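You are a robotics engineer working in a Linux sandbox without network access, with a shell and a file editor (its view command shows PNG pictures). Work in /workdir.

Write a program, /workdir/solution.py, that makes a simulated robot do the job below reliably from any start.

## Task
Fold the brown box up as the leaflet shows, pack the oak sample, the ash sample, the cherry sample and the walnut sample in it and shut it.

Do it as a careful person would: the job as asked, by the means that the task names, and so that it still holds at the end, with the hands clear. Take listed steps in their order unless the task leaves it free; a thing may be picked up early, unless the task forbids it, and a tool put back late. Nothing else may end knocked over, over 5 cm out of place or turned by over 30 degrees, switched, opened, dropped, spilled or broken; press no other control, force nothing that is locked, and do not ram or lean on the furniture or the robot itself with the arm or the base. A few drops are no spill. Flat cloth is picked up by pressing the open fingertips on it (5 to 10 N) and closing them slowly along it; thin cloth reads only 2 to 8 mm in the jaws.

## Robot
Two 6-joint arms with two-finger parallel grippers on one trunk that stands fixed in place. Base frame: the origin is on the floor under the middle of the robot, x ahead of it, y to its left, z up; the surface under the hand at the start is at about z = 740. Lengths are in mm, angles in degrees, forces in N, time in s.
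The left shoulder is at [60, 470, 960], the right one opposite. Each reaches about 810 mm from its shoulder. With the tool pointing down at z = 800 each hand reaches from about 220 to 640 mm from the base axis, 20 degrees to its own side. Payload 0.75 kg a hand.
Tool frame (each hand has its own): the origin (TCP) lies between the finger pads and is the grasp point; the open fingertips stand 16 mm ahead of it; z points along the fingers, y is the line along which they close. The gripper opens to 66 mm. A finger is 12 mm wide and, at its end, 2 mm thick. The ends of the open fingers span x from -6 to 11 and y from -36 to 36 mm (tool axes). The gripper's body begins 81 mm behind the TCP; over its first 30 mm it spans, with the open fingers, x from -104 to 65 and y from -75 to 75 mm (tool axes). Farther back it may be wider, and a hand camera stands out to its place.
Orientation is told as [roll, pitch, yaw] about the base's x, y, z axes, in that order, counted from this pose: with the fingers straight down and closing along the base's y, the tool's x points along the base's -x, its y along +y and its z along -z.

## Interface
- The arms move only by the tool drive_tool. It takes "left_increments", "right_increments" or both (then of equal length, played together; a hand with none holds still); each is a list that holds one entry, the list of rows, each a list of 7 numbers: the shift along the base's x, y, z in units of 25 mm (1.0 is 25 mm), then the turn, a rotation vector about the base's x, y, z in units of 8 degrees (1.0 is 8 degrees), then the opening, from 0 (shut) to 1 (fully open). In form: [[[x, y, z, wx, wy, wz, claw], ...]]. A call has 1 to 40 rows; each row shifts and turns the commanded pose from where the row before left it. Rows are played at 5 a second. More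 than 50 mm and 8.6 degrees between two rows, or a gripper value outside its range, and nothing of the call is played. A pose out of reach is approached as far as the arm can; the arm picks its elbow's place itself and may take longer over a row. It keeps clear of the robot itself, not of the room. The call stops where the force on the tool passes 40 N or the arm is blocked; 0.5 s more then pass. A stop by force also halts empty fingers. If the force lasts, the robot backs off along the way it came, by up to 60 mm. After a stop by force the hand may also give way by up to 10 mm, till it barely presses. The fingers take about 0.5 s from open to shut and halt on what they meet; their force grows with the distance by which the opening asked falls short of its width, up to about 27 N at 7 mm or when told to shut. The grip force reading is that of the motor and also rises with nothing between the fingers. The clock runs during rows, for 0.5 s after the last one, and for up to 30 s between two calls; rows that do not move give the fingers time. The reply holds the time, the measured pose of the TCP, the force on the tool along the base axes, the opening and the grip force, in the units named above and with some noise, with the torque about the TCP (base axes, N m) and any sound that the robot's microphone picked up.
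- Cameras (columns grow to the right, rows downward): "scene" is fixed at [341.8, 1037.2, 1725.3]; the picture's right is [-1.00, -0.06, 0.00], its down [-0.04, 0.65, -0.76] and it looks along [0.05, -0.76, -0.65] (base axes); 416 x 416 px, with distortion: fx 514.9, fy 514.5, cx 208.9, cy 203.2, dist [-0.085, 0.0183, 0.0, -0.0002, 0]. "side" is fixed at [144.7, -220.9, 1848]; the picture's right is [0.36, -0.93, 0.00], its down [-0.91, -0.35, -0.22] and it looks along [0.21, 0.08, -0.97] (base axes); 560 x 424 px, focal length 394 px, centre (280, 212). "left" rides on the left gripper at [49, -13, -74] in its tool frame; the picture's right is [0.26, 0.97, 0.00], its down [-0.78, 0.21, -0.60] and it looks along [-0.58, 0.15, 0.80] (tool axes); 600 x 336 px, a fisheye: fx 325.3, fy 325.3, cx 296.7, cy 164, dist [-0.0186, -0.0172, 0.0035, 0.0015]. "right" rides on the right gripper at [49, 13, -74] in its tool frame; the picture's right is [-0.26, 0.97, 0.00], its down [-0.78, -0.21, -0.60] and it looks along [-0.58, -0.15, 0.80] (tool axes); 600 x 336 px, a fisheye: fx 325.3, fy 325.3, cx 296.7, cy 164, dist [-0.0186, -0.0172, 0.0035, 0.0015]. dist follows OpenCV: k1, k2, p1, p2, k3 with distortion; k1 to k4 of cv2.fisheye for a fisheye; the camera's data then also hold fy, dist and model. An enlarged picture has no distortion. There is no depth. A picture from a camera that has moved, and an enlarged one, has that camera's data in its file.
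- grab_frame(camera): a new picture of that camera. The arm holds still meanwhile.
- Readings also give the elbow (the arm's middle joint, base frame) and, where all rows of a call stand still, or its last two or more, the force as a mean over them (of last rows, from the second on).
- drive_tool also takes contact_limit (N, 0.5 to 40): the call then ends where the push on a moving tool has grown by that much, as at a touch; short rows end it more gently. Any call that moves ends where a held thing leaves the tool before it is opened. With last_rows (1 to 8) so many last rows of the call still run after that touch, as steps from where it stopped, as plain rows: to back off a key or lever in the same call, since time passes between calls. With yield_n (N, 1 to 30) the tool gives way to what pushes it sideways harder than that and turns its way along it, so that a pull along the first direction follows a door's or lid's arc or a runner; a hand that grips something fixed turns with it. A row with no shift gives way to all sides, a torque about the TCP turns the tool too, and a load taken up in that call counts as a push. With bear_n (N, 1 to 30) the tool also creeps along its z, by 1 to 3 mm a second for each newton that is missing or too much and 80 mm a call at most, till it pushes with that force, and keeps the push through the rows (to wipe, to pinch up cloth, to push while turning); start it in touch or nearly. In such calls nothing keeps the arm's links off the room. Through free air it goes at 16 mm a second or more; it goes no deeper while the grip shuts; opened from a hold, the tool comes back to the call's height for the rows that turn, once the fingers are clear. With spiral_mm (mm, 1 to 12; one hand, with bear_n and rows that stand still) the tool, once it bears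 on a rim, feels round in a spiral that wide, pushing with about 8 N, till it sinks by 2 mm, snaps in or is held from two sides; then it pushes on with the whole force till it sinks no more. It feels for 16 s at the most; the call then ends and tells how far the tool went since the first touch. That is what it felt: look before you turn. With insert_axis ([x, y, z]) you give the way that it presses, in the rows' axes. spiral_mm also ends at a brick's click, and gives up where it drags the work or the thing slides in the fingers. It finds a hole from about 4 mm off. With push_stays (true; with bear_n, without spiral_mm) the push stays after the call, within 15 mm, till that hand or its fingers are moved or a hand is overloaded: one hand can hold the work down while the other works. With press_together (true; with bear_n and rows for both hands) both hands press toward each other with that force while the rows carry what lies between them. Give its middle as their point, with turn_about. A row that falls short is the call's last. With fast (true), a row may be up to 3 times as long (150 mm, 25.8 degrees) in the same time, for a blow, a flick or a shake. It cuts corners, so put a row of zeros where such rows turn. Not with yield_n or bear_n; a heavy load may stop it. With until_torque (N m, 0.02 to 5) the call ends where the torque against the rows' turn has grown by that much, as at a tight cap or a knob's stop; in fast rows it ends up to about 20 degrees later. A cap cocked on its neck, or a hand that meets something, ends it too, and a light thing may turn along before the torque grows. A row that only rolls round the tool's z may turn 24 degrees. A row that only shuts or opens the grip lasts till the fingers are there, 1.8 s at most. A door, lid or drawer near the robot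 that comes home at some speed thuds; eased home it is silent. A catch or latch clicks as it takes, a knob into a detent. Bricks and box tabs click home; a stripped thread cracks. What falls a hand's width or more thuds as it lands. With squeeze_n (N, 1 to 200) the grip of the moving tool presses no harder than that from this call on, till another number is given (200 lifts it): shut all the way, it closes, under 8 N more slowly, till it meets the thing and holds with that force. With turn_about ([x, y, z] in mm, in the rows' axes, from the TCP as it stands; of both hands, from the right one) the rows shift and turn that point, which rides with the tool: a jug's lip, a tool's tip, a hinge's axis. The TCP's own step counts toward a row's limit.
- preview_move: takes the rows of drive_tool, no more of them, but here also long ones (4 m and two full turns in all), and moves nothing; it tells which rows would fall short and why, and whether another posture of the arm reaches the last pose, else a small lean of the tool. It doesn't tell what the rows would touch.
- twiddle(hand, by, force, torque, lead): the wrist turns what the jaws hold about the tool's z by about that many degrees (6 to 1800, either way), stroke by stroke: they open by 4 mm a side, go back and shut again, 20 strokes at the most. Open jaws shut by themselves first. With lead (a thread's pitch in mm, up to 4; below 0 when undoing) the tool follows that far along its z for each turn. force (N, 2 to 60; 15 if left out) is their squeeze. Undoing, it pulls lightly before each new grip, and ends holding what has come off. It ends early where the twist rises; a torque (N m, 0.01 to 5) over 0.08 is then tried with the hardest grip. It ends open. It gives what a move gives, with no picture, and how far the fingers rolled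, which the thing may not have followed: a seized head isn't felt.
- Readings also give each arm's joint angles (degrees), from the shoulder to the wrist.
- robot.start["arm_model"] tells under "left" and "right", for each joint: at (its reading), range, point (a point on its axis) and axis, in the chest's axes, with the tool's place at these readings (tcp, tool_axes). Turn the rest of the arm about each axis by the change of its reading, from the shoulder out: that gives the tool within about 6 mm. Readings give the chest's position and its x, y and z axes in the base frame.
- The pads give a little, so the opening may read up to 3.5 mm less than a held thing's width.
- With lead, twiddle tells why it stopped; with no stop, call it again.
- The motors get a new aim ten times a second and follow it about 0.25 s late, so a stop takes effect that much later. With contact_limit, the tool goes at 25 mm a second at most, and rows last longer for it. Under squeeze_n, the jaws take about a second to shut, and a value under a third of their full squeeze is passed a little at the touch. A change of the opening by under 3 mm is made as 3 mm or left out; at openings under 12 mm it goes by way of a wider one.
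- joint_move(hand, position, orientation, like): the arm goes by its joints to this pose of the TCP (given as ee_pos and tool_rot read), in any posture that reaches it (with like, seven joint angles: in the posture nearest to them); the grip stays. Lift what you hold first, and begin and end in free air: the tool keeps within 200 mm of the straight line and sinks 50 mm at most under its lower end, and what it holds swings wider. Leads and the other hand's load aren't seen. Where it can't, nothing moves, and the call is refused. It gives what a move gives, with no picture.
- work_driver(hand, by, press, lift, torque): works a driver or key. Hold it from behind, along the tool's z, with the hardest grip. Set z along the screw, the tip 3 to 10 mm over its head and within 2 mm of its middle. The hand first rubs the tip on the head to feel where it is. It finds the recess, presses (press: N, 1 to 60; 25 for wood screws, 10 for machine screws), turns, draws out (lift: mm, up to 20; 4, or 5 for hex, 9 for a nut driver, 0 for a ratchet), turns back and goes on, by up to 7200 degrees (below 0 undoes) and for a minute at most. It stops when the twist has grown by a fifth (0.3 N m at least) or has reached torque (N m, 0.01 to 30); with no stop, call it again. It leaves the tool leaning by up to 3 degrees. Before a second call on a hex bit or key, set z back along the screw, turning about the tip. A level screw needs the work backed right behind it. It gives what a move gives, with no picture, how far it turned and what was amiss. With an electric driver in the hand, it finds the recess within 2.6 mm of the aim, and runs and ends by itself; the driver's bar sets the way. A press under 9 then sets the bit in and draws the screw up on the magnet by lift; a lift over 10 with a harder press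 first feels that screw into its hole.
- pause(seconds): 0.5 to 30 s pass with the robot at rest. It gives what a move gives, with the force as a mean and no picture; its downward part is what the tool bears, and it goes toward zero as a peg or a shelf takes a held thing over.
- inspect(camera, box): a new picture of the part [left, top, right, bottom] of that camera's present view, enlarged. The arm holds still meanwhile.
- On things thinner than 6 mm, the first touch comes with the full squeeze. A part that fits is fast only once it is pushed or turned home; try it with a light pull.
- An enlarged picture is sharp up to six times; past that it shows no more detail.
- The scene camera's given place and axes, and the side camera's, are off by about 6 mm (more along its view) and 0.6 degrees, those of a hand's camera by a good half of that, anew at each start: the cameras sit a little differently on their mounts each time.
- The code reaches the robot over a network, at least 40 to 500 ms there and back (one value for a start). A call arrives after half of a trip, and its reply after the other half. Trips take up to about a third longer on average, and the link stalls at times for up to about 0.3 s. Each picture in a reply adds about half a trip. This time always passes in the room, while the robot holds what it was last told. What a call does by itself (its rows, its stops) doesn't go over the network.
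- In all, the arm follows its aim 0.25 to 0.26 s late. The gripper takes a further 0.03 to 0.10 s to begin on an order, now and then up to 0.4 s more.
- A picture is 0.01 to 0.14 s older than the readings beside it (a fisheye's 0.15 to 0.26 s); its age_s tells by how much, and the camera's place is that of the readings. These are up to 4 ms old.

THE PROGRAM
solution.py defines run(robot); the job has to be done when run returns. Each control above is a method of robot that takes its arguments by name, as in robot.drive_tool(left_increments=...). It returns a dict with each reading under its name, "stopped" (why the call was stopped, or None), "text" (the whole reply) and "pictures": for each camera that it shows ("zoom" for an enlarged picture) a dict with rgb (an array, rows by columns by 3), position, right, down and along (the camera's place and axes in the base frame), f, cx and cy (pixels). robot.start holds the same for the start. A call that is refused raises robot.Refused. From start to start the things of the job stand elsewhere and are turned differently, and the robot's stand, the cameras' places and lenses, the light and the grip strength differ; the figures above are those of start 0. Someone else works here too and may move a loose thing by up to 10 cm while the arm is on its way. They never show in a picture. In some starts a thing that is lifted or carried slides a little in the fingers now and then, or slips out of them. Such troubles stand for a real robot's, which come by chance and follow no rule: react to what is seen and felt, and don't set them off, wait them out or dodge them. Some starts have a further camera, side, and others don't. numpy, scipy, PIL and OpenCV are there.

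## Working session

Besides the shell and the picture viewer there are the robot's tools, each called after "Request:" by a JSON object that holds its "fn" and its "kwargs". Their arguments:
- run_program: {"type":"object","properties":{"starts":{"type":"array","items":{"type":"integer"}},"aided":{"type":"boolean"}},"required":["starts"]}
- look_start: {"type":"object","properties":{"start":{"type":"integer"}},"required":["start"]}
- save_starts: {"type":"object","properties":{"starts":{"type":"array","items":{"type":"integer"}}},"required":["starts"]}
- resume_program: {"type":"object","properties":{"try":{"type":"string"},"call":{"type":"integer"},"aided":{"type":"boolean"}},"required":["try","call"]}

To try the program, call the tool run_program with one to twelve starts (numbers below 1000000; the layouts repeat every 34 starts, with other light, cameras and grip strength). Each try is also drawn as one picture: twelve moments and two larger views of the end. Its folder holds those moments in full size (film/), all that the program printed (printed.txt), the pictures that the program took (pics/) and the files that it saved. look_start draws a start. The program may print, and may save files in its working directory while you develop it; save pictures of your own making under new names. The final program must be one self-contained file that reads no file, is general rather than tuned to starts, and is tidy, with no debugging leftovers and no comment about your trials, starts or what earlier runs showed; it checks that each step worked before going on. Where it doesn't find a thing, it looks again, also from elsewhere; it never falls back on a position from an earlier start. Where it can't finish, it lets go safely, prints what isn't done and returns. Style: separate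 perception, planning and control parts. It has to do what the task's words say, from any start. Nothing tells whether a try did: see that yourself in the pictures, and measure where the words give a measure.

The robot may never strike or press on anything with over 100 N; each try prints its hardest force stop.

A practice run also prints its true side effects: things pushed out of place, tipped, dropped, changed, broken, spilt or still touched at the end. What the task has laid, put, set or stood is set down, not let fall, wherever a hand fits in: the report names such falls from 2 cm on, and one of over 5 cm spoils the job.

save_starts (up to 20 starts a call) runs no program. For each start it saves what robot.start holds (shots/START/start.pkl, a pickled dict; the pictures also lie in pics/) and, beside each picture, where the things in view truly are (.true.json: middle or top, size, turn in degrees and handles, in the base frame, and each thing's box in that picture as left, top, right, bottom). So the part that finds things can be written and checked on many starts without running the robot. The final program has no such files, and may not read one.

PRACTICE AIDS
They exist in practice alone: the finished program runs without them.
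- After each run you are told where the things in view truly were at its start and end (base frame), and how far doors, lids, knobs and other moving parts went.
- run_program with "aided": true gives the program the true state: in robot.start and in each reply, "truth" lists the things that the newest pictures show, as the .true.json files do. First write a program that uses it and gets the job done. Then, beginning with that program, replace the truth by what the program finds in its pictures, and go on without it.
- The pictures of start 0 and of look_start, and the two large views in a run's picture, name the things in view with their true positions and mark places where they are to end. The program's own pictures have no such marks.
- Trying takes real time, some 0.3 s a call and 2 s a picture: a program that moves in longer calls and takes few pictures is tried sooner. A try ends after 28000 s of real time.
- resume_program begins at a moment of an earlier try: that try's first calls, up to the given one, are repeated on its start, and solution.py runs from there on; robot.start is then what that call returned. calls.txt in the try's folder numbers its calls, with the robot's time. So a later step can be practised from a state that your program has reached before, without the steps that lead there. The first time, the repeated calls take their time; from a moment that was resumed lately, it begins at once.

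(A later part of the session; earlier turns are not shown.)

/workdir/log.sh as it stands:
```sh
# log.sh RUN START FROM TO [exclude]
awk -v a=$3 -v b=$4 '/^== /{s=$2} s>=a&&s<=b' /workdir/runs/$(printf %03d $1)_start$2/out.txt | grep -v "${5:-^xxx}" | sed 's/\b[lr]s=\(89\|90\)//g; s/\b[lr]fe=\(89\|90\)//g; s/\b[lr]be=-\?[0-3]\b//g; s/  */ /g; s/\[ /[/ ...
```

```bash
cd /workdir; cat src/50_control.py; cat src/00_head.py
```

```text
# ======================================================================================
# Control
# ======================================================================================

class Arm:
    """One arm. Turns true tool poses into orders that allow for its sag, friction and softness."""

    FRICTION = vec(0.2, 0.64, 0.34, 0.07, 0.0, 0.15)
    GIVE = np.degrees(1 / vec(46, 200, 190, 100, 90, 10.4))
    TRAIL = vec(0.25, 0.0, 0.0, 0.05, 0.45, 0.2)

    def __init__(self, hand, survey, reading):
        self.hand, self.survey = hand, survey
        self.note(reading)
        self.opening = min(OPENING, self.width)
        self.heading = np.zeros(6)
        self.goal = self.joints
        self.order = self.joints + self.sag(self.joints)
        self.aim = Aim(self.tool, self.opening)

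    def note(self, reading):
        R = Rotation.from_euler("xyz", reading[self.hand + "_tool_rot"], degrees=True).as_matrix() @ TOOL_DOWN
        listed = np.delete(np.array(reading[self.hand + "_joint angles"], float), 2)
        exact = arm_joints(self.hand, Pose(reading[self.hand + "_ee_pos"], R))
        self.joints = exact if exact is not None and np.abs(exact - listed).max() < 1 else listed
        self.width = reading[self.hand + "_gripper_width"]
        self.force = np.array(reading[self.hand + "_contact_force"], float)

    @property
    def tool(self):
        return arm_chain(self.hand, self.joints + self.survey.offsets(self.hand))[0]

    @property
    def astray(self):
        """How far the tool is from its aim."""
        return distance(self.tool, self.aim.tool)

    @property
    def pushing(self):
        return self.aim.push.any()

    @property
    def loaded(self):
        """Whether the jaws are shut on something as wide as a sample."""
        return self.opening == 0 and abs(self.width + 1.5 - SAMPLE[1]) < 5

    def sag(self, q):
        tool, _, points = arm_chain(self.hand, q)
        elbow, wrist, hand = (np.linalg.norm((p - points[0])[:2]) for p in (points[2], points[3], tool @ (-110 * Z)))
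        return vec(0, -(0.9 * elbow + 0.9 * wrist + 1.9 * hand) / 1000, -0.2, 0, 0, 0)

    def bend(self, q, aim):
        """How far beyond the goal the joints have to be told to go, to push as wanted."""
        tool, axes, points = arm_chain(self.hand, q)
        return self.GIVE * (np.cross(axes, (tool @ aim.at - points) / 1000) @ aim.push)

    def rows(self, aims):
        """Rows for drive_tool that pass through these aims, one row each."""
        rows = []
        for aim in aims:
            goal = posture(self.hand, aim.tool) - self.survey.offsets(self.hand)
            step = goal - self.goal
            self.heading = np.clip(self.heading + step / 0.15, -1, 1)
            order = goal + self.sag(goal) + self.FRICTION * self.heading + self.bend(goal, aim)
            rows.append(self.row(order + self.TRAIL * step * (aim is not aims[-1]), aim.opening))
            self.goal, self.aim = goal, aim
        return rows

    def row(self, order, opening):
        before, after = arm_chain(self.hand, self.order)[0], arm_chain(self.hand, order)[0]
        shift, spin = after.p - before.p, turn_between(before.R, after.R)
        share = min(1.0, 49.5 / max(np.linalg.norm(shift), 1e-9), 8.5 / max(np.linalg.norm(spin), 1e-9))
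        if share < 1:
            order = posture(self.hand, nudged(before, share * np.r_[shift, spin]))
        self.order, self.opening = order, opening
        return [float(v) for v in (*(share * shift / 25), *(share * spin / 8), np.clip(opening / OPENING, 0, 1))]

    def anchor(self, trust=1.0):
        """At rest, the joints show where the standing order truly lies, given that the push is as planned."""
        shown = self.joints + self.sag(self.joints) + self.FRICTION * self.heading + self.bend(self.joints, self.aim)
        self.order = self.order + trust * (shown - self.order)
        self.goal = self.joints

    def halted(self):
        """After a stop, the arm is told to stay where it stands, and pushes no more."""
        self.heading, self.aim = np.zeros(6), Aim(self.tool, self.opening)
        self.anchor()


class Rig:
    """Both arms and the cameras."""

    def __init__(self, robot):
        self.robot, self.survey = robot, Survey()
        self.arms = {hand: Arm(hand, self.survey, robot.start) for hand in SHOULDER}
        self.reply, self.clicks = robot.start, 0

    def play(self, ways, rest=1, carrying=False, **options):
        """Plays a list of aims for each arm that is to move, together."""
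        count = max((len(aims) + rest for aims in ways.values()), default=0)
        ways = {arm: aims + [aims[-1].copy() for _ in range(count - len(aims))] for arm, aims in ways.items()}
        done = 0
        while done < count:
            standing = {arm: arm.aim for arm in self.arms.values() if arm not in ways}
            self.drive({arm: aims[done:done + 40] for arm, aims in ways.items()}, **options)
            stop = self.reply["stopped"]
            if not stop:
                if "out of reach" in self.reply["text"] and max(arm.astray for arm in ways) > 30:
                    for arm in ways:
                        arm.halted()
                    raise Trouble("a pose is out of reach")
                done += 40
                continue
            for arm in self.arms.values():
                arm.halted()
            pressing_on = {arm: [aim, aim.copy()] for arm, aim in standing.items() if aim.push.any()}
            if pressing_on:
                self.drive(pressing_on)
            if "left the tool" not in stop:
                raise Trouble(stop)
            if carrying:
                raise Slipped("a sample slipped from the fingers")
            row = re.search(r"row (\d+)", stop)
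            done += max(1, int(row.group(1)) - 1) if row else 40

    def drive(self, ways, **options):
        """One call of drive_tool. If it cannot be made, all stays as it was."""
        before = {arm: dict(vars(arm)) for arm in ways}
        try:
            rows = {arm.hand + "_increments": [arm.rows(aims)] for arm, aims in ways.items()}
            self.reply = self.robot.drive_tool(**rows, **options)
        except (Trouble, self.robot.Refused) as reason:
            for arm in ways:
                vars(arm).update(before[arm])
            raise Trouble(f"a move cannot be made: {reason}") from reason
        self.clicks += sum(line.count("click") for line in self.reply["text"].splitlines() if "heard" in line)
        for arm in self.arms.values():
            arm.note(self.reply)

    def move(self, arm, *aims, speed=1.0, **options):
        self.play({arm: straight(arm.aim, aims, speed)}, **options)

    def settle(self, arm, **options):
        """Takes out what is left of the error, in free air."""
        for _ in range(3):
            if arm.astray < 2:
                return
            arm.anchor(0.75)
            self.play({arm: [arm.aim]}, **options)

    def ease(self, arm, most):
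        """Pushes less if the force reads higher than this, so that a jolt does not stop the work."""
        excess, push = np.linalg.norm(arm.force) - most, arm.aim.push
        if excess > 1:
            self.play({arm: [arm.aim.copy(push=push * max(1 - excess / np.linalg.norm(push), 0.4))]})

    def travel(self, goals, least=95.0, **options):
        """Takes hands through free air to these aims, over the box and at least so high over the table."""
        ways = {}
        for arm, aim in goals.items():
            if arm.pushing:
                self.lift(arm, 30)
            height = clearance(self.survey.box, self.survey.angles, arm.tool.p, aim.tool.p, least)
            ways[arm] = detour(arm.hand, arm.aim, aim, height)
        self.play(ways, rest=2, **options)
        for arm in goals:
            arm.anchor()

    def lift(self, arm, by):
        """Stops pushing and goes straight up."""
        free = arm.aim.copy(push=(0, 0, 0))
        self.move(arm, free, free.copy(shift=by * Z), speed=1.5, rest=0)

    def grip(self, arm, opening, rest=2, **options):
        self.play({arm: [arm.aim.copy(opening=opening)]}, rest=rest, **options)

    def let_go(self):
        """Sets down what a hand still carries, and takes both hands up, off the work; the one that holds it down last."""
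        for arm in sorted(self.arms.values(), key=lambda arm: -arm.aim.push[2]):
            if arm.loaded:
                with suppress(Trouble):
                    self.move(arm, arm.aim.copy(shift=(TABLE_Z + 22 - arm.tool.p[2]) * Z), contact_limit=10)
            with suppress(Trouble):
                self.move(arm, arm.aim.copy(push=(0, 0, 0)))
                self.grip(arm, max(arm.opening, min(arm.width + 14, OPENING)), squeeze_n=200)
                self.lift(arm, max(TABLE_Z + 110 - arm.tool.p[2], 10))

    def look(self, camera):
        picture = self.robot.grab_frame(camera=camera)["pictures"][camera]
        return View(picture, camera, self.arms[camera].joints if camera in self.arms else None)
"""Fold a roll-end mailer box from its flat blank, pack four wood samples in it and shut it.

Lengths are in mm, angles in degrees. The parts are: geometry, perception, planning, control and the job.
"""
import math
import re
from contextlib import suppress
from functools import partial

import cv2
import numpy as np
from scipy.optimize import least_squares, linear_sum_assignment
from scipy.spatial.transform import Rotation



class Trouble(Exception):
    """A step did not come off."""


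class Slipped(Trouble):
    """What a hand carried has left it."""
```

```bash
cd /workdir; ./log.sh 85 367706 4 5 "see \|missing" | cut -c1-220 | head -70
```

```text
== 4 raising the near side real 210 oak[524, 368, 750]-24/0 ash[535, -373, 750]34/0 che[400, 369, 750]163/0 wal[412, -495, 750]19/0
160 nip<fold_up R[-78 -54 41] e[2 1 -2] F[0 1 2] w62 rbe=-25 B(1,4,0) 
162 nip<fold_up R[-82 -57 6] e[-2 -2 -1] F[-2 -1 2] w62 rbe=-25 B(-1,4,0) 
162 settle<nip R[-81 -55 6] e[-0 -0 -1] F[-3 -5 2] w62 rbe=-25 B(-1,4,0) 
164 nip<fold_up R[-79 -54 4] e[-7 1 1] F[-18 -9 22] w64 rbe=-25 B(-1,4,0) 
165 nip<fold_up R[-79 -54 3] e[-6 1 0] F[-15 -3 28] w64 rbe=-25 B(-1,4,0) 
171 grip<nip R[-79 -55 3] e[-6 0 0] F[-16 -3 29] w64 rbe=-25 B(-1,3,0) 
177 roll<nip R[-65 -58 -2] e[9 -3 -5] F[-10 -1 13] w40 ls=1 rbe=-25 B(-1,3,0) 
STOP stopped in row 2 (right hand): the force on the tool passed its limit at 40 N (the readings are from after the stop); the commanded pose is now the measured one []
180 nip<fold_up R[-99 -56 18] e[2 1 -1] F[-2 -2 0] w51 ls=1 rbe=-25 B(-0,4,0) 
While raising the near side: stopped in row 2 (right hand): the force on the tool passed its limit at 40 N (the readings are from after the stop); the commanded pose is n
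181 let_go<attempt R[-102 -55 20] e[-0 1 1] F[-2 -1 6] w65 ls=1 rbe=-25 B(-0,4,0) 
182 grip<let_go R[-102 -55 20] e[-0 1 1] F[-2 -2 6] w65 ls=1 rbe=-25 B(-0,4,0) 
184 lift<let_go R[-101 -56 90] e[0 1 -5] F[-0 0 -3] w66 rbe=-25 ls=1 B(-0,4,0) 
185 let_go<attempt L[1 76 6] e[0 -3 3] F[3 -4 -1] w51 rbe=-25 ls=1 B(-0,6,0) 
186 grip<let_go L[2 77 6] e[1 -1 3] F[1 -3 1] w65 rbe=-25 ls=1 B(-4,7,0) 
188 lift<let_go L[-0 81 84] e[-1 3 -7] F[1 -1 -3] w65 ls=1 rbe=-25 B(-5,8,0) 
194 recover<attempt L[4 492 125] e[-1 2 -5] F[5 -1 0] w65 R[-1 -351 125] e[1 -1 -5] F[6 1 -1] w66 rfe=-25 B(-5,8,0) 
197 find_box<lay_out L[-47 264 167] e[-1 -1 -1] F[-5 4 -0] w65 R[-63 -162 211] e[-0 -0 -3] F[-3 -3 -1] w66 B(-5,8,0) 
201 hold<hold_floor L[2 74 81] e[2 2 3] F[0 -0 3] w51 rbe=-25 ls=1 rfe=-25 B(-2,1,0) 
203 hold<hold_floor L[-0 71 24] e[-0 -1 -1] F[-5 5 2] w51 rbe=-25 ls=1 rfe=-25 B(-2,1,0) 
204 hold<hold_floor L[-1 71 7] e[-1 -1 1] F[-2 2 2] w51 rbe=-25 ls=1 rfe=-25 B(-2,1,0) 
206 hold<hold_floor L[-0 71 5] e[-0 -1 2] F[-5 5 28] w51 rbe=-25 ls=1 rfe=-25 B(-2,0,0) 
211 nip<fold_up R[-81 -54 46] e[-0 1 3] F[-0 -1 -0] w63 ls=1 rbe=-25 B(-2,0,0) 
213 nip<fold_up R[-80 -54 7] e[0 1 -0] F[1 1 1] w63 ls=1 rbe=-25 B(-2,3,0) 
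215 nip<fold_up R[-80 -55 4] e[-7 0 1] F[-15 -6 16] w65 ls=1 rbe=-25 B(-1,3,0) 
216 nip<fold_up R[-80 -55 3] e[-6 0 0] F[-15 -2 26] w65 ls=1 rbe=-25 B(-1,3,0) 
221 grip<nip R[-80 -55 3] e[-6 -0 0] F[-16 -3 29] w65 ls=1 rbe=-25 B(-2,3,0) 
228 roll<nip R[-73 -56 1] e[0 -1 -2] F[-16 -4 24] w55 ls=35 rbe=-25 B(-1,3,0) 
231 nip<fold_up R[-74 -54 4] e[-0 1 -1] F[2 3 -2] w66 ls=12 rbe=-25 B(-1,3,0) 
233 sweep<fold_up R[-138 -55 4] e[-3 0 4] F[-16 -6 16] w64 ls=12 rbe=-25 B(0,3,0) 
235 sweep<fold_up R[-60 -56 36] e[3 -1 3] F[-6 -4 6] w66 ls=122 rbe=-25 rfe=-25 B(4,3,2) 
237 sweep<fold_up R[-56 -57 25] e[1 -2 -2] F[-9 -3 8] w66 ls=137 lfe=-4 lbe=-4 rbe=-25 rfe=-25 B(4,3,2) 
238 sweep<fold_up R[-55 -57 24] e[2 -2 -3] F[-10 -2 10] w66 ls=140 lfe=-12 lbe=-12 rbe=-25 rfe=-25 B(4,3,2) 
239 sweep<fold_up R[-54 -57 23] e[2 -2 -3] F[-11 -2 14] w66 ls=143 lfe=-18 lbe=-18 rbe=-25 rfe=-25 B(4,3,2) 
245 sweep<fold_up R[-53 -57 22] e[3 -2 -4] F[-9 -1 10] w66 ls=145 lfe=-24 lbe=-24 rbe=-25 rfe=-25 B(4,3,2) 
247 sweep<fold_up R[-100 -55 34] e[-1 -0 -4] F[4 4 -2] w66 ls=85 lfe=-9 lbe=-9 rbe=-25 B(4,3,2) 
248 lift<sweep R[-102 -56 91] e[-3 -1 -3] F[0 -1 -3] w66 ls=85 lbe=-9 lfe=-9 rbe=-25 B(4,3,2) 
250 withdraw<fold_up R[-37 -54 106] e[-3 1 -3] F[-5 -5 0] w66 lbe=-9 rbe=-25 ls=85 lfe=-9 rfe=-25 B(4,2,2) 
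 fitting [{'side-': 86}, {'side-': 86}] | lbe=-9 rbe=-25 ls=85 lfe=-9 rfe=-25
== 5 folding the far front ear real 302 oak[524, 368, 750]-24/0 ash[535, -373, 750]34/0 che[400, 369, 750]163/0 wal[412, -495, 750]19/0
258 fold_ear<fold_front_ear R[129 -114 66] e[-1 -0 -1] F[-0 0 1] w45 rfe=-25 lbe=-9 rbe=-25 ls=85 B(-1,1,0) 
270 fold_ear<fold_front_ear R[60 -49 20] e[-0 3 0] F[-4 -4 2] w45 rfe=155 rs=84 lbe=-9 rbe=-25 ls=85 B(-4,-2,-1) 
274 fold_ear<fold_front_ear R[54 -119 69] e[-1 0 -2] F[1 1 -4] w45 lbe=-9 rbe=-25 rs=84 ls=85 lfe=-9 B(-4,-2,-1) 
 ear_angle front ear+ 93 | lbe=-9 rbe=-25 rs=84 ls=85 lfe=-9
```

```bash
cd /workdir; ./log.sh 85 367706 13 14 "see \|missing" | cut -c1-200 | head -40
```

```text
== 13 folding the flap real 582 oak[524, 368, 750]-24/0 ash[535, -373, 750]34/0 che[400, 369, 750]163/0 wal[412, -495, 750]19/0
547 nip<fold_up L[-2 309 45] e[-2 -3 2] F[1 -0 1] w51 lbe=-9 rbe=-24 rlw=102 llw=101 iw=90 B(-3,-1,0) 
549 nip<fold_up L[1 312 6] e[1 0 -1] F[-0 1 2] w51 lbe=-9 rbe=-24 rlw=102 llw=101 iw=90 B(-2,-0,0) 
550 nip<fold_up L[-1 311 3] e[-1 7 -0] F[-8 19 22] w49 lbe=-9 rbe=-24 rlw=102 llw=101 iw=90 B(-2,-0,0) 
551 nip<fold_up L[-0 311 3] e[-0 6 -0] F[-3 18 26] w49 lbe=-9 rbe=-24 rlw=102 llw=101 iw=90 B(-2,-0,0) 
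557 grip<nip L[-0 308 3] e[-0 4 -0] F[-0 15 26] w44 lbe=-9 rbe=-24 rlw=102 llw=101 iw=90 B(-2,-0,0) 
563 roll<nip L[-1 310 2] e[-1 5 -1] F[-5 18 24] w43 lf=30 lbe=-9 rbe=-24 rlw=102 llw=101 iw=90 B(-1,-0,0) 
566 nip<fold_up L[1 305 4] e[1 1 -1] F[4 -2 -2] w66 lf=10 lbe=-9 rbe=-24 rlw=102 llw=101 iw=90 B(-1,-0,0) 
STOP stopped in row 6 (left hand): the force on the tool passed its limit at 40 N (the readings are from after the stop); the commanded pose is now the measured one []
568 sweep<fold_up L[-1 333 4] e[0 -2 -0] F[-0 -0 1] w63 lf=10 lbe=-9 rbe=-24 rlw=102 llw=101 iw=90 B(-1,-0,0) 
While folding the flap: stopped in row 6 (left hand): the force on the tool passed its limit at 40 N (the readings are from after the stop); the commanded pose is now the
570 let_go<attempt L[-1 334 3] e[0 -1 -0] F[-1 0 3] w66 lf=10 lbe=-9 rbe=-24 rlw=102 llw=101 iw=90 B(-1,-0,0) 
571 grip<let_go L[-1 334 3] e[0 -1 -0] F[-1 2 2] w66 lf=10 lbe=-9 rbe=-24 rlw=102 llw=101 iw=90 B(-1,-0,0) 
573 lift<let_go L[-3 336 90] e[-2 2 -3] F[1 0 -3] w66 lbe=-9 rbe=-24 lf=10 rlw=102 llw=101 iw=90 B(-1,-0,0) 
574 let_go<attempt R[-2 149 3] e[-1 -1 -0] F[-1 -0 0] w66 lbe=-9 rbe=-24 lf=10 rlw=102 llw=101 iw=90 B(-2,-3,0) 
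576 grip<let_go R[-2 149 3] e[-1 -1 -0] F[-0 -0 -1] w66 lbe=-9 rbe=-24 lf=10 rlw=102 llw=101 iw=90 B(-2,-3,0) 
578 lift<let_go R[-4 148 86] e[-2 -1 -9] F[2 1 -3] w66 lf=10 lbe=-9 rbe=-24 rlw=102 llw=101 wt=90 B(-3,-3,0) 
584 recover<attempt L[14 478 128] e[-1 0 -2] F[4 -1 -2] w66 R[-11 -363 125] e[-1 -2 -5] F[4 0 -2] w66 lf=10 wt=90 rlw=102 fw=89 llw=101 iw=90 B(-3,-3,0) 
587 find_box<lay_out L[-57 274 203] e[-2 -0 -2] F[-3 3 -0] w66 R[-65 -161 211] e[-1 1 -3] F[-3 -2 -1] w66 wt=90 llw=101 fw=89 iw=90 lf=10 rlw=102 lbe=-9 B(-3,-3,0) 
593 hold<crease_lid R[2 155 85] e[2 -1 7] F[-2 -2 2] w66 lbe=-9 rbe=-24 rlw=102 llw=101 lf=10 wt=90 B(-1,-6,0) 
595 hold<crease_lid R[-1 156 24] e[-1 -0 -1] F[-5 -5 2] w66 lbe=-9 rbe=-24 rlw=102 llw=101 lf=10 iw=90 B(-1,-6,0) 
596 hold<crease_lid R[-0 156 5] e[-0 0 -1] F[-4 -5 3] w66 lbe=-9 rbe=-24 rlw=102 llw=101 lf=10 iw=90 B(-1,-6,0) 
597 hold<crease_lid R[-0 157 1] e[-0 1 -2] F[-8 -11 31] w66 lbe=-9 rbe=-24 rlw=102 llw=101 lf=10 iw=90 B(0,-5,0) 
600 fold_up<crease_lid L[-0 364 75] e[-0 2 1] F[-0 1 1] w66 lf=10 lbe=-9 rbe=-24 rlw=102 llw=101 iw=90 B(0,-5,0) 
604 sweep<fold_up L[2 352 3] e[2 -2 3] F[-2 11 11] w65 lf=10 lbe=-9 rbe=-24 rlw=102 llw=101 iw=90 B(0,-5,0) 
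606 sweep<fold_up L[0 310 35] e[0 -6 3] F[-2 5 3] w66 lf=93 llw=101 rlw=102 lbe=-9 rbe=-24 iw=90 B(0,-5,0) 
607 sweep<fold_up L[-1 310 29] e[-1 1 -2] F[-6 7 2] w66 lf=92 llw=101 rlw=102 lbe=-9 rbe=-24 iw=90 B(0,-5,0) 
608 sweep<fold_up L[-1 310 29] e[-1 1 -2] F[-6 8 3] w66 lf=93 llw=101 rlw=102 lbe=-9 rbe=-24 iw=90 B(0,-5,0) 
609 sweep<fold_up L[-1 309 29] e[-1 1 -1] F[-6 8 4] w66 lf=94 llw=101 rlw=102 lbe=-9 rbe=-24 iw=90 B(0,-5,0) 
610 sweep<fold_up L[-1 307 29] e[-1 0 -2] F[-4 8 4] w66 lf=98 llw=101 rlw=102 lbe=-9 rbe=-24 iw=90 B(0,-5,0) 
611 sweep<fold_up L[-1 307 29] e[-1 0 -2] F[-5 7 3] w66 lf=99 llw=101 rlw=102 lbe=-9 rbe=-24 iw=90 B(0,-5,0) 
613 sweep<fold_up L[3 342 21] e[3 3 -2] F[3 -2 -2] w66 lf=54 lbe=-9 rbe=-24 rlw=102 llw=101 iw=90 B(0,-5,0) 
614 lift<sweep L[0 346 76] e[0 7 -2] F[-0 0 -3] w66 lf=54 lbe=-9 rbe=-24 rlw=102 llw=101 iw=90 B(0,-5,0) 
616 withdraw<fold_up L[1 279 90] e[1 5 -3] F[-3 4 2] w66 lbe=-9 rbe=-24 rlw=102 llw=101 lf=54 iw=90 B(0,-5,0) 
 fitting [{'flap': 56}, {'flap': 60}] | lbe=-9 rbe=-24 rlw=102 llw=101 lf=54 iw=90
== 14 folding the far back ear real 648 oak[524, 368, 750]-24/0 ash[535, -373, 750]34/0 che[400, 369, 750]163/0 wal[412, -495, 750]19/0
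619 lift<hold R[-1 163 28] e[1 2 -5] F[5 6 -4] w66 lbe=-9 rbe=-24 rlw=102 llw=101 lf=54 iw=90 B(-0,2,0) 
623 hold<hold_roll R[0 -87 125] e[0 1 -3] F[5 3 -1] w49 wt=90 fw=89 iw=90 rlw=102 lf=54 llw=101 B(-0,2,0) 
625 hold<hold_roll R[-1 -89 72] e[-1 -1 -3] F[-2 -0 2] w49 wt=90 fw=89 iw=90 rlw=102 llw=101 lf=54 B(-0,2,0) 
626 hold<hold_roll R[-1 -87 57] e[-1 1 1] F[-3 -1 1] w49 wt=90 fw=89 iw=90 rlw=102 llw=101 lf=54 B(-0,2,0) 
```

```bash
cd /workdir; cat src/40_planning.py | sed -n 150,413p
```

```text
def sliding_aims(hand, points, opening, press):
    """Aims that slide a thing along these points by pressing on it, or None if the arm cannot."""
    push = press * (0.35 * unit(points[-1] - points[0] + 1e-6 * X) - Z)

    def aim(point, lean):
        return fingertip(point, facing(hand, (points[0] + points[-1]) / 2, lean), opening, push=push)

    first, last = ([lean for lean in (0, 10, -10, 20, -20, 30, -30, 40, 45) if comfortable(hand, aim(point, lean).tool)]
                   for point in (points[0], points[-1]))
    leans = min(((a, b) for a in first for b in last if abs(a - b) <= 20), key=np.ptp, default=None)
    return leans and [aim(point, lean) for point, lean in zip(points, np.linspace(*leans, len(points)))]


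def dragging_aims(hand, frames, ys):
    """Aims that drag the blank through these frames, by the first spot at these ys that stays over the table."""
    for spot in (vec(x, y, CARD) for y in ys for x in (0, 60, -60, 100, -100)):
        points = [frame @ spot for frame in frames]
        aims = points[0][0] > 275 and sliding_aims(hand, points, 0, 8)
        if aims:
            return aims
    raise Trouble(f"the {hand} hand cannot reach the blank")


def work_zone(start, end):
    """What the blank sweeps on its way from one pose to another, and what the fingers need in front of it."""
    outlines = [np.insert(np.array(panel[3], float), 2, 0, axis=1) for panel in PANELS.values()]
    return ([between(start, end, t) @ outline for t in np.linspace(0, 1, 16) for outline in outlines]
            + [end @ [(-30, -230, 0), (30, -230, 0), (0, 0, 0)]])


# How far the hand leans along a sample, and the opening that leaves room for its neighbours.
GRIP_LEAN, NARROW = 10.0, 56.0


def gripping_aim(hand, sample, opening=OPENING):
    """The jaws across a sample, the hand leaning along it; None if the arm cannot take it where it lies."""
    along = sample.R[:, 0] * np.sign(sample.R[:, 0] @ (SHOULDER[hand] - sample.p))
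    for side in (along, -along):
        aim = fingertip(sample.p + 8 * Z, leaning(upright(side), side, GRIP_LEAN), opening)
        if comfortable(hand, aim.tool):
            return aim
    return None


def sample_view(hand, sample):
    """The aim from which to measure a sample: with the hand turned as for the grip, else as steep as the arm can."""
    middle, grip = sample.p + SAMPLE[2] / 2 * Z, gripping_aim(hand, sample)
    for R in ([grip.tool.R] if grip else []) + [facing(hand, middle, lean) for lean in (0, -15, -30, 10, 20, 30)]:
        for distance in (230, 290):
            aim = viewing(middle, R, distance)
            if comfortable(hand, aim.tool):
                return aim
    raise Trouble(f"the {hand} hand cannot look at {np.round(middle)}")


def parking_place(chart, hand, sample, taken):
    """The nearest place, away from the cells that are taken, where a sample is easy to get at."""
    ground = chart.GROUND
    reach = np.linalg.norm((ground - SHOULDER[hand])[..., :2], axis=2)
    room = np.minimum.reduce([chart.room(taken) - 75, reach - 360, 520 - reach, ground[..., 0] - 320, 520 - ground[..., 0]])
    cost = np.linalg.norm(ground - sample.p, axis=2) + 30 * np.maximum(-room, 0)
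    for point in ground.reshape(-1, 3)[np.argsort(cost, axis=None)[:600:3]]:
        place = Pose(point, facing(hand, point) @ TOOL_DOWN)
        if gripping_aim(hand, place):
            return place
    raise Trouble("there is no room on the table")


def slide_into_reach(chart, hand, sample, blocked):
    """Aims that slide a sample by the shortest free straight way to where it can be taken."""
    top = sample.p + SAMPLE[2] * Z
    outline = sample @ SAMPLE_CORNERS
    blocked = blocked & ~chart.covered([outline])
    for length in range(50, 300, 25):
        for way in (turn(Z, a) @ unit((SHOULDER[hand] - top) * vec(1, 1, 0)) for a in sorted(range(-180, 180, 15), key=abs)):
            if (all(gripping_aim(hand, sample.shifted(way * (length - short))) for short in (0, 30))
                    and not blocked[chart.covered([np.vstack([outline, outline + way * (length + 10)])])].any()):
                aims = sliding_aims(hand, [top + way * length * t for t in (0, *eased(length / 10))], 28, 8)
                if aims:
                    return aims
    raise Trouble("a sample lies out of reach")


def pressing(spot, toward, lean, press):
    """Both fingertips on the card at a spot, the hand leaning out of the other's way."""
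    R = leaning(upright(Y), toward, lean)
    at = vec(5.5 * toward[1], 0, TIP)
    return Aim(Pose(spot + CARD * Z - R @ at, R), 50.0, -press * Z, at)


def crease_moment(angle, length):
    """What it takes, in N mm, to fold a crease of this length to an angle."""
    return 0.8 * length * min(1.0, (angle + 5) / 20)


class Fold:
    """The aims, in the box's frame, that raise a flat panel and fold it over."""

    def __init__(self, name, crease, outward, width, length, R, inset=10.0, stiff_from=180.0, lean=0.0):
        self.name, self.crease, self.outward, self.R = name, crease, outward, R
        self.width, self.length, self.inset, self.stiff_from, self.lean = width, length, inset, stiff_from, lean
        self.span = width + inset - 1

    def nip(self, roll, opening, lift=0.0, out=0.0, press=0.0, inward=0.0):
        """One finger presses inside the crease; the other takes the free edge and rises as the hand rolls."""
        R = leaning(self.R, -self.outward, roll)
        return fingertip(self.crease + (out - self.inset) * self.outward + (CARD + lift) * Z, R, opening,
                         -self.outward, -press * Z - inward * self.outward)

    def direction(self, angle):
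        return self.outward * math.cos(math.radians(angle)) + Z * math.sin(math.radians(angle))

    def outer_tip(self, point, angle, push):
        """While the panel is low, the hand may lean outward, so that its inner finger does not drag on the card."""
        R = leaning(self.R, self.outward, np.interp(angle, (20, 55), (self.lean, 0)))
        return fingertip(point, R, OPENING, self.outward, push)

    def foot(self, out, press=0.0, inward=0.0):
        """The outer fingertip on the table, so far beyond the free edge."""
        return self.outer_tip(self.crease + (self.width + out) * self.outward + (press == 0) * 4 * Z, 0,
                              -press * Z - inward * self.outward)

    def behind(self, angle, depth=10.0, gap=0.0, effort=1.0):
        """The outer finger lies behind the panel at this angle, its tip so deep below the free edge."""
        normal = self.direction(angle + 90)
        edge = self.crease + CARD / 2 * (Z - normal) + (self.width - 1.5 + gap) * self.direction(angle)
        moment = crease_moment(angle, self.length) * (1 + max(0.0, angle - self.stiff_from) / 4)
        push = effort * (normal * moment / (self.width - depth) - self.direction(angle) * np.interp(angle, (55, 85), (4, 0)))
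        return self.outer_tip(edge - depth * self.direction(max(angle, 83.5)), angle, push)


def side_fold(side, y):
    """Far over, a side gets stiff, as its ears come to bear on the flat walls."""
    return Fold("side" + TAG[side], vec(side * FLOOR_X, y, 0), side * X, 50.5, 176, upright(Y), 13, stiff_from=134)


def wing_fold(side):
    return Fold("wing" + TAG[side], vec(side * 82, 236, 0), side * X, 42.2, 161, upright(-Y), 15, lean=6)


def flap_fold():
    return Fold("flap", vec(0, 314.6, 0), Y, 41.6, 155, upright(-X))


def ear_aim(side, end, angle, effort=1.0):
    """A fingertip low down behind the ear of this side (-1, 1) and end of the box, with the ear at this angle."""
    along, ahead = (turn(Z, side * end * a) @ (end * Y) for a in (angle, angle + 90))
    point = vec(side * 90, end * 88.2, 12 + 13 * max(0.0, -side * along[0])) + 47 * along - CARD / 2 * ahead
    lean = (22 if side > 0 else np.interp(angle, (0, 90), (0, 16))) * end * Y + 12 * side * X * (end * along[1])
    R = leaning(turn(Z, side * end * max(angle, 0) / 2) @ upright(end * Y), lean, np.linalg.norm(lean))
    return fingertip(point, R, 45.0, -ahead, effort * ahead * crease_moment(max(angle, 0), 70) / 47)


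def rising(angle):
    """The direction of a panel in front of the box that has been raised to this angle."""
    return vec(0, -math.cos(math.radians(angle)), math.sin(math.radians(angle)))


def on_roll(raised, top, inner, place):
    """A point on the outside of the inner wall, so far from its crease, with the three front creases at these angles."""
    return (vec(0, -FLOOR_Y, CARD / 2) + WALL * rising(raised) + 6.9 * rising(raised + top)
            + place * rising(raised + top + inner) - CARD / 2 * rising(raised + top + inner + 90))


def on_wall(raised, height):
    """A point on the outside of the front wall."""
    return vec(0, -FLOOR_Y, CARD / 2) + height * rising(raised) - CARD / 2 * rising(raised + 90)


def at_front(lean):
    """The jaws closing along the box, the hand leaning away from its front."""
    return leaning(upright(-X), -Y, lean)


def scooping_aim(raised, top, inner, push=0.0, gap=0.0):
    """The outer finger under the inner wall's edge."""
    direction = raised + top + inner
    tip = on_roll(raised, top, inner, 48 + gap) - 9 * rising(max(direction, 48.5))
    return fingertip(tip, at_front(35), OPENING, -Y, push * rising(direction + 90))


def leading_aim(raised, top, inner, opening, push=(0, 0), gap=0.0):
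    """The back of the finger on the box's side leads the inner wall's edge up and over."""
    direction = raised + top + inner
    tip = on_roll(raised, top, inner, 48 + gap) - 16 * rising(max(direction, np.interp(direction, (50, 100), (104, 116))))
    return fingertip(tip - 2 * Y, at_front(np.interp(direction, (50, 100), (12, 0))), opening, Y, (0, *push))


def curling_aim(raised, top, inner, force, gap=0.0):
    """That finger's tip pushes the inner wall toward the front wall's foot, so that the top's outer crease gives."""
    tip = on_roll(raised, top, inner, 33) - gap * rising(raised + top + inner + 90)
    return fingertip(tip, at_front(0), 50, Y, force * unit(on_wall(raised, 0) - tip))


def raising_aim(raised, push=2.5, gap=0.0):
    """The outer finger under the front wall, the other beyond the inner wall."""
    tip = on_wall(raised, WALL + 1) - 10 * rising(max(raised, 54.5)) - gap * Y
    return fingertip(tip, at_front(42), OPENING, -Y, push * rising(raised + 90))


def folding_aim(top, inner, press, gap=0.0, place=39.0):
    """One fingertip on the upright front wall, the other on the inner wall, so far from its crease."""
    tip = on_roll(90, top, inner, place) - gap * rising(180 + top + inner)
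    other = on_wall(90, min(38.0, tip[2] - 3.5))
    span = tip - other
    return fingertip(other, at_front(math.degrees(math.atan2(span[2], span[1]))), np.linalg.norm(span), -Y, -press * Z)


def pinching_aim(height, opening, lean, press=0.0):
    """The jaws on the foot of the front wall and of the inner wall."""
    return fingertip(vec(0, max(opening, 10) / 2 - 93.1, height), at_front(lean), opening, push=-press * Z)


def opening_out(angle):
    """The direction of a panel behind the box that has been raised to this angle."""
    return vec(0, math.cos(math.radians(angle)), math.sin(math.radians(angle)))


def on_lid(back, lid, place, flap=0.0, down=0.0):
    """A point in the lid so far from its hinge, or from there down the flap, with the creases at these angles."""
    return (vec(0, FLOOR_Y, CARD / 2) + WALL * opening_out(back) + place * opening_out(back + lid)
            + down * opening_out(back + lid + flap))


def lifting_aim(back, opening, gap=0.0):
    """The jaws on the folded flap, with the back wall at this angle."""
    lid = min(back / 2, 9.0)
    along = 64 + 0.6 * (back + lid)
    tip = on_lid(back, lid, LID, along - back - lid, 17 + gap)
    return fingertip(tip, leaning(upright(-X), Y, 90 - along), opening, push=min(back / 10, 1.5) * opening_out(back + lid))


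def swinging_aim(angle, flip=1, bent=0.0):
    """Both fingertips behind the lid, with the back wall's and the lid's creases together at this angle.

    A lid whose crease is bent already gets pushed at its hinge until the back wall stands, lest its wings hit the ears.
    """
    back = min(angle - max(min(0.1 * angle, 10), bent), 90)
    place, push = np.interp(angle, (62, 95, 150), (150, 105, 70)), np.interp(angle, (10, 30, 95, 150), (0, 0.8, 1.2, 1.7))
    if bent > 15:
        place, push = np.interp(angle, (min(90 + bent, 148), 155), (4, 55)), np.interp(back, (45, 90), (0, 2.5))
    behind = opening_out(angle - 90)
    tip = on_lid(back, angle - back, place) + CARD / 2 * behind
    R, at = leaning(upright(flip * Y), Y, np.interp(angle, (100, 150), (45, 51))), vec(-5.5 * flip, 0, TIP)
    return Aim(Pose(tip - R @ at, R), OPENING, -behind * push, at)


def tucking_aim(ajar, flap, down=28.0, gap=0.0):
    """One fingertip on the lid, which is ajar by this angle, the other so far down the flap, folded to its angle."""
    opening, lid = 52.0, 90 - ajar
    outside = opening_out(lid + flap)
    tip = on_lid(90, lid, LID, flap, down) + CARD / 2 * outside
    drop = (on_lid(90, lid, LID) - tip) @ opening_out(lid) + CARD / 2
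    R = leaning(upright(-X), -Y, math.degrees(math.asin(drop / opening)) - ajar)
    push = -opening_out(lid) - outside * np.interp(flap, (55, 92), (0, 125)) / max(down, 24)
    return fingertip(tip + gap * Z, R, opening, -Y, push * (gap == 0))


def backstop_aim(y, height, press=0.0):
    """Both fingertips behind the back wall."""
    R, at = leaning(upright(-Y), Y, 15), vec(5.5, 0, TIP)
    return Aim(Pose(vec(0, y, height) - R @ at, R), OPENING, -press * Z, at)
```

```bash
cd /workdir; ./log.sh 85 791546 22 24 "missing" | cut -c1-190 | sed 's/rbe=[0-9-]* //; s/lbe=[0-9-]* //' | head -90
```

```text
== 22 shutting the box real 850 oak[422, -14, 753]93/0 ash[423, -93, 753]94/0 che[362, -18, 753]94/0 wal[363, -101, 753]93/0
887 stand_over<see_lid L[28 481 128] e[-1 0 -2] F[-1 0 2] w66 wt=86 iw=94 fw=89 lf=52 bw=32 l=-2 B(-1,-1,0) 
888 stand_over<see_lid R[1 -101 168] e[1 0 -1] F[4 4 0] w66 wt=86 iw=94 fw=89 lf=52 bw=32 l=-2 B(-1,-1,0) 
 fitting [{'back': 32, 'lid': 0, 'flap': 56}, {'back': 32, 'lid': 0, 'flap': 56}] | wt=86 iw=94 fw=89 lf=52 bw=32 l=-2
 see right True [112. 211. 0.2 0.7] [393.2 -61.5 2.7] [-0.4 0.1 0. ] B(-0,-1,0)
896 hold<hold_roll R[-2 -86 129] e[-2 2 1] F[5 3 -2] w51 wt=86 iw=94 fw=89 lf=52 bw=32 l=-2 B(-0,-1,0) 
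898 hold<hold_roll R[1 -89 74] e[1 -1 -1] F[2 -1 2] w51 wt=86 fw=89 iw=94 lf=52 bw=32 l=-2 B(-0,-1,0) 
899 hold<hold_roll R[-1 -90 55] e[-1 -2 -1] F[-2 -1 2] w51 wt=86 fw=89 iw=94 lf=52 bw=32 l=-2 B(-0,-1,0) 
900 settle<hold R[0 -89 56] e[0 -1 0] F[-3 -2 2] w51 wt=86 fw=89 iw=94 lf=52 bw=32 l=-2 B(-0,-1,0) 
902 hold<hold_roll R[0 -88 51] e[0 0 -2] F[-0 -2 15] w51 wt=86 fw=90 iw=93 lf=52 bw=32 l=-2 B(-0,-1,0) 
908 swing<lower_lid L[0 325 71] e[0 -1 -1] F[0 0 2] w66 wt=86 fw=90 iw=93 lf=52 l=-2 rlw=102 llw=99 B(-0,-1,0) 
911 swing<lower_lid L[-2 192 177] e[-2 0 3] F[-1 2 -2] w66 wt=86 lf=52 fw=90 iw=93 l=2 llw=99 rlw=102 bw=60 B(-0,-1,0) 
915 swing<lower_lid L[-2 36 114] e[-2 -1 3] F[-4 5 4] w66 wt=87 l=40 fw=90 iw=92 llw=99 rlw=102 bw=90 lf=52 B(-0,-1,0) 
918 withdraw<lower_lid R[-1 -166 114] e[-1 2 1] F[5 2 -2] w51 l=41 llw=99 rlw=102 bw=90 lf=52 wt=87 fw=89 iw=92 B(-0,-1,0) 
920 lower_lid<shut L[-2 28 86] e[-2 -1 4] F[-3 4 3] w66 l=62 bw=90 llw=99 lf=52 rlw=102 wt=87 B(-0,-1,0) 
924 tuck_flap<shut R[-0 -161 160] e[-0 -0 0] F[-5 -3 -1] w51 l=63 lf=52 bw=90 llw=99 rlw=102 wt=87 B(-0,-1,0) 
927 tuck_flap<shut R[0 -89 124] e[0 3 2] F[1 0 1] w51 lf=52 l=63 bw=90 llw=99 rlw=102 wt=87 iw=92 B(-0,-1,0) 
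928 settle<tuck_flap R[-2 -91 122] e[-2 1 -1] F[-2 -1 1] w51 lf=52 l=63 bw=90 llw=99 wt=87 rlw=102 iw=92 fw=89 B(-0,-1,0) 
929 settle<tuck_flap R[0 -92 121] e[0 -1 -1] F[0 1 -0] w51 lf=52 l=63 bw=90 llw=99 wt=87 rlw=102 iw=92 fw=89 B(-0,-1,0) 
930 tuck_flap<shut R[2 -93 102] e[2 -1 -0] F[6 5 0] w51 lf=58 l=67 wt=87 bw=90 llw=99 rlw=102 iw=92 fw=89 B(-0,-1,0) 
INJECT abort (22, 'tuck_flap<shut', 3)
While shutting the box: injected.
931 let_go<attempt R[1 -95 102] e[1 -2 -0] F[3 3 -2] w51 lf=58 l=67 wt=87 bw=90 llw=99 rlw=102 iw=92 fw=89 B(-0,-1,0) 
933 grip<let_go R[1 -95 102] e[1 -2 0] F[3 3 -2] w65 lf=58 l=66 wt=87 bw=90 llw=99 rlw=102 iw=92 fw=89 B(-0,-1,0) 
934 lift<let_go R[1 -94 111] e[1 -1 -1] F[2 1 -3] w65 lf=58 l=65 wt=87 bw=90 llw=99 rlw=102 iw=92 fw=89 B(-0,-1,0) 
935 let_go<attempt L[-2 28 85] e[-2 -1 2] F[-2 3 1] w66 lf=58 l=64 bw=90 wt=87 llw=99 rlw=102 iw=92 fw=89 B(-0,-1,0) 
936 grip<let_go L[-2 28 85] e[-2 -1 3] F[-2 1 1] w66 lf=58 l=64 bw=90 wt=87 llw=99 rlw=102 iw=92 fw=89 B(-0,-1,0) 
937 lift<let_go L[-2 27 105] e[-2 -2 4] F[2 -2 -3] w66 lf=58 l=61 wt=87 llw=99 rlw=102 bw=90 iw=92 fw=89 B(-0,-2,0) 
943 recover<attempt L[31 481 131] e[1 0 1] F[0 -1 2] w66 R[-8 -359 129] e[2 -1 -1] F[1 0 1] w65 wt=87 fw=89 iw=92 l=37 lf=58 rlw=102 llw=99 bw=48 B(-0,-2,-1) 
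947 find_box<lay_out L[-45 267 165] e[-2 1 -1] F[-3 3 0] w66 R[-83 -177 280] e[-1 -1 -1] F[-3 -3 -2] w65 l=37 lf=58 llw=99 rlw=102 bw=48 wt=87 fw=89 iw=92 B
 fitting [{'back': 52, 'lid': 32, 'flap': 56}, {'back': 52, 'lid': 32, 'flap': 56}] | l=37 lf=58 llw=99 rlw=102 bw=48 wt=87 fw=89 iw=92
 seek [383 -61] 7 was [393.2 -61.5 2.7] | l=37 lf=58 llw=99 rlw=102 bw=48 wt=87 fw=89 iw=92
 seek [393 -61] 3 was [393.2 -61.5 2.7] | l=37 lf=58 llw=99 rlw=102 bw=48 wt=87 fw=89 iw=92
 fitting [{'back': 52, 'lid': 32, 'flap': 56}, {'back': 52, 'lid': 32, 'flap': 56}] | l=37 lf=58 llw=99 rlw=102 bw=48 wt=87 fw=89 iw=92
 seek [393 -61] 3 was [393.2 -61.5 2.7] | l=37 lf=58 llw=99 rlw=102 bw=48 wt=87 fw=89 iw=92
 seek [393 -61] 3 was [393.2 -61.5 2.7] | l=37 lf=58 llw=99 rlw=102 bw=48 wt=87 fw=89 iw=92
 fitting [{'back': 52, 'lid': 32, 'flap': 56}, {'back': 52, 'lid': 32, 'flap': 56}] | l=37 lf=58 llw=99 rlw=102 bw=48 wt=87 fw=89 iw=92
 seek [393 -61] 3 was [393.2 -61.5 2.7] | l=37 lf=58 llw=99 rlw=102 bw=48 wt=87 fw=89 iw=92
 seek [393 -61] 3 was [393.2 -61.5 2.7] | l=37 lf=58 llw=99 rlw=102 bw=48 wt=87 fw=89 iw=92
 see left True [27. 151. 0.2 0.2] [393. -62.1 3.1] [-0.3 -0.6 0.4] B(-0,-2,-1)
 see right True [55. 339. 0.1 0.9] [392.3 -61.7 2.4] [-0.7 0.4 -0.7] B(1,-2,-0)
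959 stand_over<see_lid L[30 481 132] e[2 0 2] F[4 -1 -1] w66 wt=87 fw=89 iw=92 lf=58 llw=99 l=37 rlw=102 B(1,-2,-0) 
962 stand_over<see_lid R[-1 -101 171] e[-1 0 2] F[-5 -5 -1] w65 wt=87 iw=92 fw=89 lf=58 llw=99 rlw=102 l=37 B(1,-2,-0) 
 fitting [{'back': 52, 'lid': 32, 'flap': 56}, {'back': 52, 'lid': 32, 'flap': 56}] | wt=87 iw=92 fw=89 lf=58 llw=99 rlw=102 l=37 lbe=88
 see right True [70. 208. 0.2 0.8] [393.6 -61.7 2.1] [1.4 -0.1 -0.3] B(-1,-2,-0)
970 hold<hold_roll R[1 -86 128] e[1 2 -0] F[4 2 -2] w50 wt=87 iw=92 fw=89 llw=99 rlw=102 l=37 B(-1,-2,-0) 
972 hold<hold_roll R[-1 -88 74] e[-1 -0 -1] F[-0 1 2] w50 wt=87 fw=89 iw=92 bw=48 llw=99 rlw=102 B(-1,-2,-0) 
973 hold<hold_roll R[0 -88 57] e[0 -0 1] F[-0 -0 1] w50 wt=87 fw=89 iw=92 bw=48 llw=99 rlw=102 B(-1,-2,-0) 
974 hold<hold_roll R[-0 -89 51] e[-0 -1 -2] F[-2 -0 17] w50 wt=87 fw=90 iw=92 bw=48 llw=99 rlw=102 B(-1,-2,-0) 
982 swing<lower_lid L[-2 145 78] e[-2 -1 0] F[-0 -0 2] w66 wt=87 fw=90 iw=92 l=37 bw=48 llw=99 rlw=102 B(-1,-2,1) 
984 swing<lower_lid L[2 136 35] e[2 1 1] F[-3 3 2] w66 wt=88 fw=90 iw=92 bw=48 l=37 rlw=102 llw=99 B(-1,-2,1) 
986 swing<lower_lid L[-1 75 71] e[-1 -2 2] F[-3 4 1] w66 wt=88 fw=90 iw=92 bw=88 l=44 llw=99 rlw=102 lf=58 B(-1,-2,1) 
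988 withdraw<lower_lid R[1 -167 113] e[1 1 0] F[4 1 -2] w50 bw=88 l=44 llw=99 rlw=102 wt=88 fw=89 iw=91 B(0,-2,-0) 
990 lower_lid<shut L[-2 43 72] e[-2 1 -4] F[-4 6 3] w66 bw=86 l=46 wt=88 llw=99 rlw=102 lf=58 fw=89 iw=91 B(-2,-35,-0) 
995 tuck_flap<shut R[1 -162 159] e[1 -1 -0] F[-2 -2 0] w50 bw=86 lf=58 l=46 llw=99 rlw=102 wt=88 B(-2,-35,-0) 
998 tuck_flap<shut R[15 -104 135] e[15 -13 12] F[3 -8 12] w51 lf=128 bw=63 l=60 llw=99 rlw=102 wt=88 iw=91 fw=89 B(15,-48,1) 
999 settle<tuck_flap R[-9 -80 119] e[-9 11 -3] F[-0 -4 6] w52 l=51 bw=50 lf=143 llw=99 rlw=102 wt=88 B(3,-76,-0) 
1000 settle<tuck_flap R[-5 -87 119] e[-5 4 -3] F[4 4 0] w52 l=53 bw=49 lf=135 llw=99 rlw=102 wt=88 B(4,-77,1) 
1001 settle<tuck_flap R[-1 -93 120] e[-1 -2 -2] F[-1 -0 -2] w52 l=45 bw=50 llw=99 rlw=102 lf=96 wt=88 B(3,-81,1) 
1002 tuck_flap<shut R[1 -94 101] e[1 -1 -1] F[3 3 0] w52 l=51 bw=48 llw=99 rlw=102 lf=110 wt=88 B(3,-81,1) 
1004 withdraw<tuck_flap L[4 101 85] e[4 -1 -1] F[4 -4 -3] w66 l=51 lf=110 llw=99 rlw=102 bw=48 wt=88 iw=91 B(3,-81,1) 
1008 tuck_flap<shut L[2 95 6] e[2 -0 0] F[-2 3 2] w66 bw=48 l=51 lf=109 llw=99 rlw=102 wt=88 B(3,-81,1) 
1008 settle<tuck_flap L[1 96 5] e[1 1 -1] F[4 -3 -1] w66 bw=48 l=51 lf=109 llw=99 rlw=102 wt=88 B(3,-81,1) 
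1010 tuck_flap<shut L[-0 97 0] e[-0 2 0] F[-3 6 21] w66 bw=48 l=51 lf=108 llw=99 rlw=102 wt=88 B(3,-81,1) 
1012 tuck_flap<shut R[-3 -75 80] e[-3 7 -2] F[1 0 2] w52 bw=44 l=52 llw=99 rlw=102 lf=110 wt=88 B(3,-84,1) 
1013 tuck_flap<shut R[-3 -74 78] e[-3 3 0] F[-3 -3 2] w52 bw=43 l=52 llw=99 rlw=102 lf=114 wt=88 B(3,-84,1) 
1015 tuck_flap<shut R[-7 -71 65] e[-7 8 0] F[1 1 1] w52 bw=45 l=36 llw=99 wt=88 iw=91 rlw=102 B(3,-84,1) 
1017 tuck_flap<shut R[-8 -74 58] e[-8 8 -0] F[-3 -5 1] w52 bw=45 l=36 llw=99 wt=88 iw=91 fw=89 B(3,-84,1) 
1024 tuck_flap<shut R[1 -100 47] e[1 -9 -6] F[-4 -3 2] w52 bw=45 wt=88 iw=91 fw=89 l=36 llw=99 B(3,-84,1) 
1026 tuck_flap<shut R[2 -98 120] e[2 -8 -3] F[0 -1 -3] w52 bw=45 l=36 wt=88 llw=99 rlw=102 iw=91 B(3,-84,1) 
1029 tuck_flap<shut L[0 133 119] e[0 3 -1] F[0 0 -2] w66 l=36 lf=75 llw=99 rlw=102 wt=88 iw=91 B(3,-84,1) 
1033 stand_over<see_lid L[25 480 130] e[2 1 -0] F[5 -1 -0] w66 l=36 wt=88 rlw=102 llw=99 lf=75 iw=91 B(3,-84,1) 
1037 stand_over<see_lid R[3 -108 167] e[3 -7 -2] F[5 5 1] w63 wt=88 lf=75 iw=91 fw=89 rlw=102 llw=99 l=36 B(3,-84,1) 
 fitting [{'back': 57, 'lid': 55, 'flap': 56}, {'back': 60, 'lid': 56, 'flap': 56}] | wt=88 lf=75 iw=91 fw=89 rlw=102 llw=99 l=36 rbe=88
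 see right True [37. 207. 0.3 1.5] [396.4 -62.6 2.4] [2.9 -3.5 0.3] B(0,-80,1)
While shutting the box: the lid does not stay shut.
1040 let_go<attempt L[23 481 130] e[-1 -1 0] F[4 -1 -1] w66 wt=88 lf=75 iw=91 fw=89 rlw=102 llw=99 l=36 B(0,-80,1) 
1041 grip<let_go L[23 481 130] e[-1 -1 0] F[5 -1 -2] w66 wt=88 lf=75 iw=91 fw=89 rlw=102 llw=99 l=36 B(0,-80,1) 
1042 lift<let_go L[21 481 139] e[-3 -1 -1] F[1 0 -3] w66 wt=88 lf=75 iw=91 fw=89 rlw=102 llw=99 l=36 B(0,-80,1) 
1043 let_go<attempt R[-3 -99 168] e[0 -2 -1] F[-4 -5 -1] w63 wt=88 lf=75 iw=91 llw=99 l=36 fw=89 rlw=102 B(0,-80,1) 
1044 grip<let_go R[-3 -99 168] e[0 -2 -1] F[-5 -5 -0] w63 wt=88 lf=75 iw=91 llw=99 l=36 rlw=102 fw=89 B(0,-80,1) 
1045 lift<let_go R[-3 -99 177] e[0 -1 -2] F[0 -1 -2] w63 lf=75 wt=88 llw=99 l=36 rlw=102 iw=91 fw=89 B(0,-80,1) 
1050 recover<attempt L[20 481 127] e[-3 -1 -3] F[-0 -0 1] w66 R[-11 -358 128] e[0 -0 -2] F[1 0 1] w63 wt=88 fw=89 iw=91 llw=99 bw=45 rlw=102 B(0,-80,1) 
1054 find_box<lay_out L[-53 277 208] e[1 1 0] F[-3 4 -2] w66 R[-105 -194 358] e[-0 -0 1] F[2 1 -2] w63 lf=75 l=36 llw=99 rlw=102 bw=45 wt=88 fw=89 iw=91 B(0
 fitting [{'back': 57, 'lid': 55, 'flap': 56}, {'back': 63, 'lid': 57, 'flap': 56}] | lf=75 l=36 llw=99 rlw=102 bw=45 wt=88 fw=89
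 seek [396 -143] 6 was [396.4 -62.6 2.4] | lf=75 l=36 llw=99 rlw=102 bw=45 wt=88 fw=89
 seek [396 -143] 6 was [396.4 -62.6 2.4] | lf=75 l=36 llw=99 rlw=102 bw=45 wt=88 fw=89
 fitting [{'back': 52, 'lid': 28, 'flap': 56}, {'back': 52, 'lid': 28, 'flap': 56}] | lf=75 l=36 llw=99 rlw=102 bw=45 wt=88 fw=89
 seek [396 -143] 6 was [396.4 -142.6 6.4] | lf=75 l=36 llw=99 rlw=102 bw=45 wt=88 fw=89
 seek [396 -143] 2 was [396.4 -142.6 6.4] | lf=75 l=36 llw=99 rlw=102 bw=45 wt=88 fw=89
```

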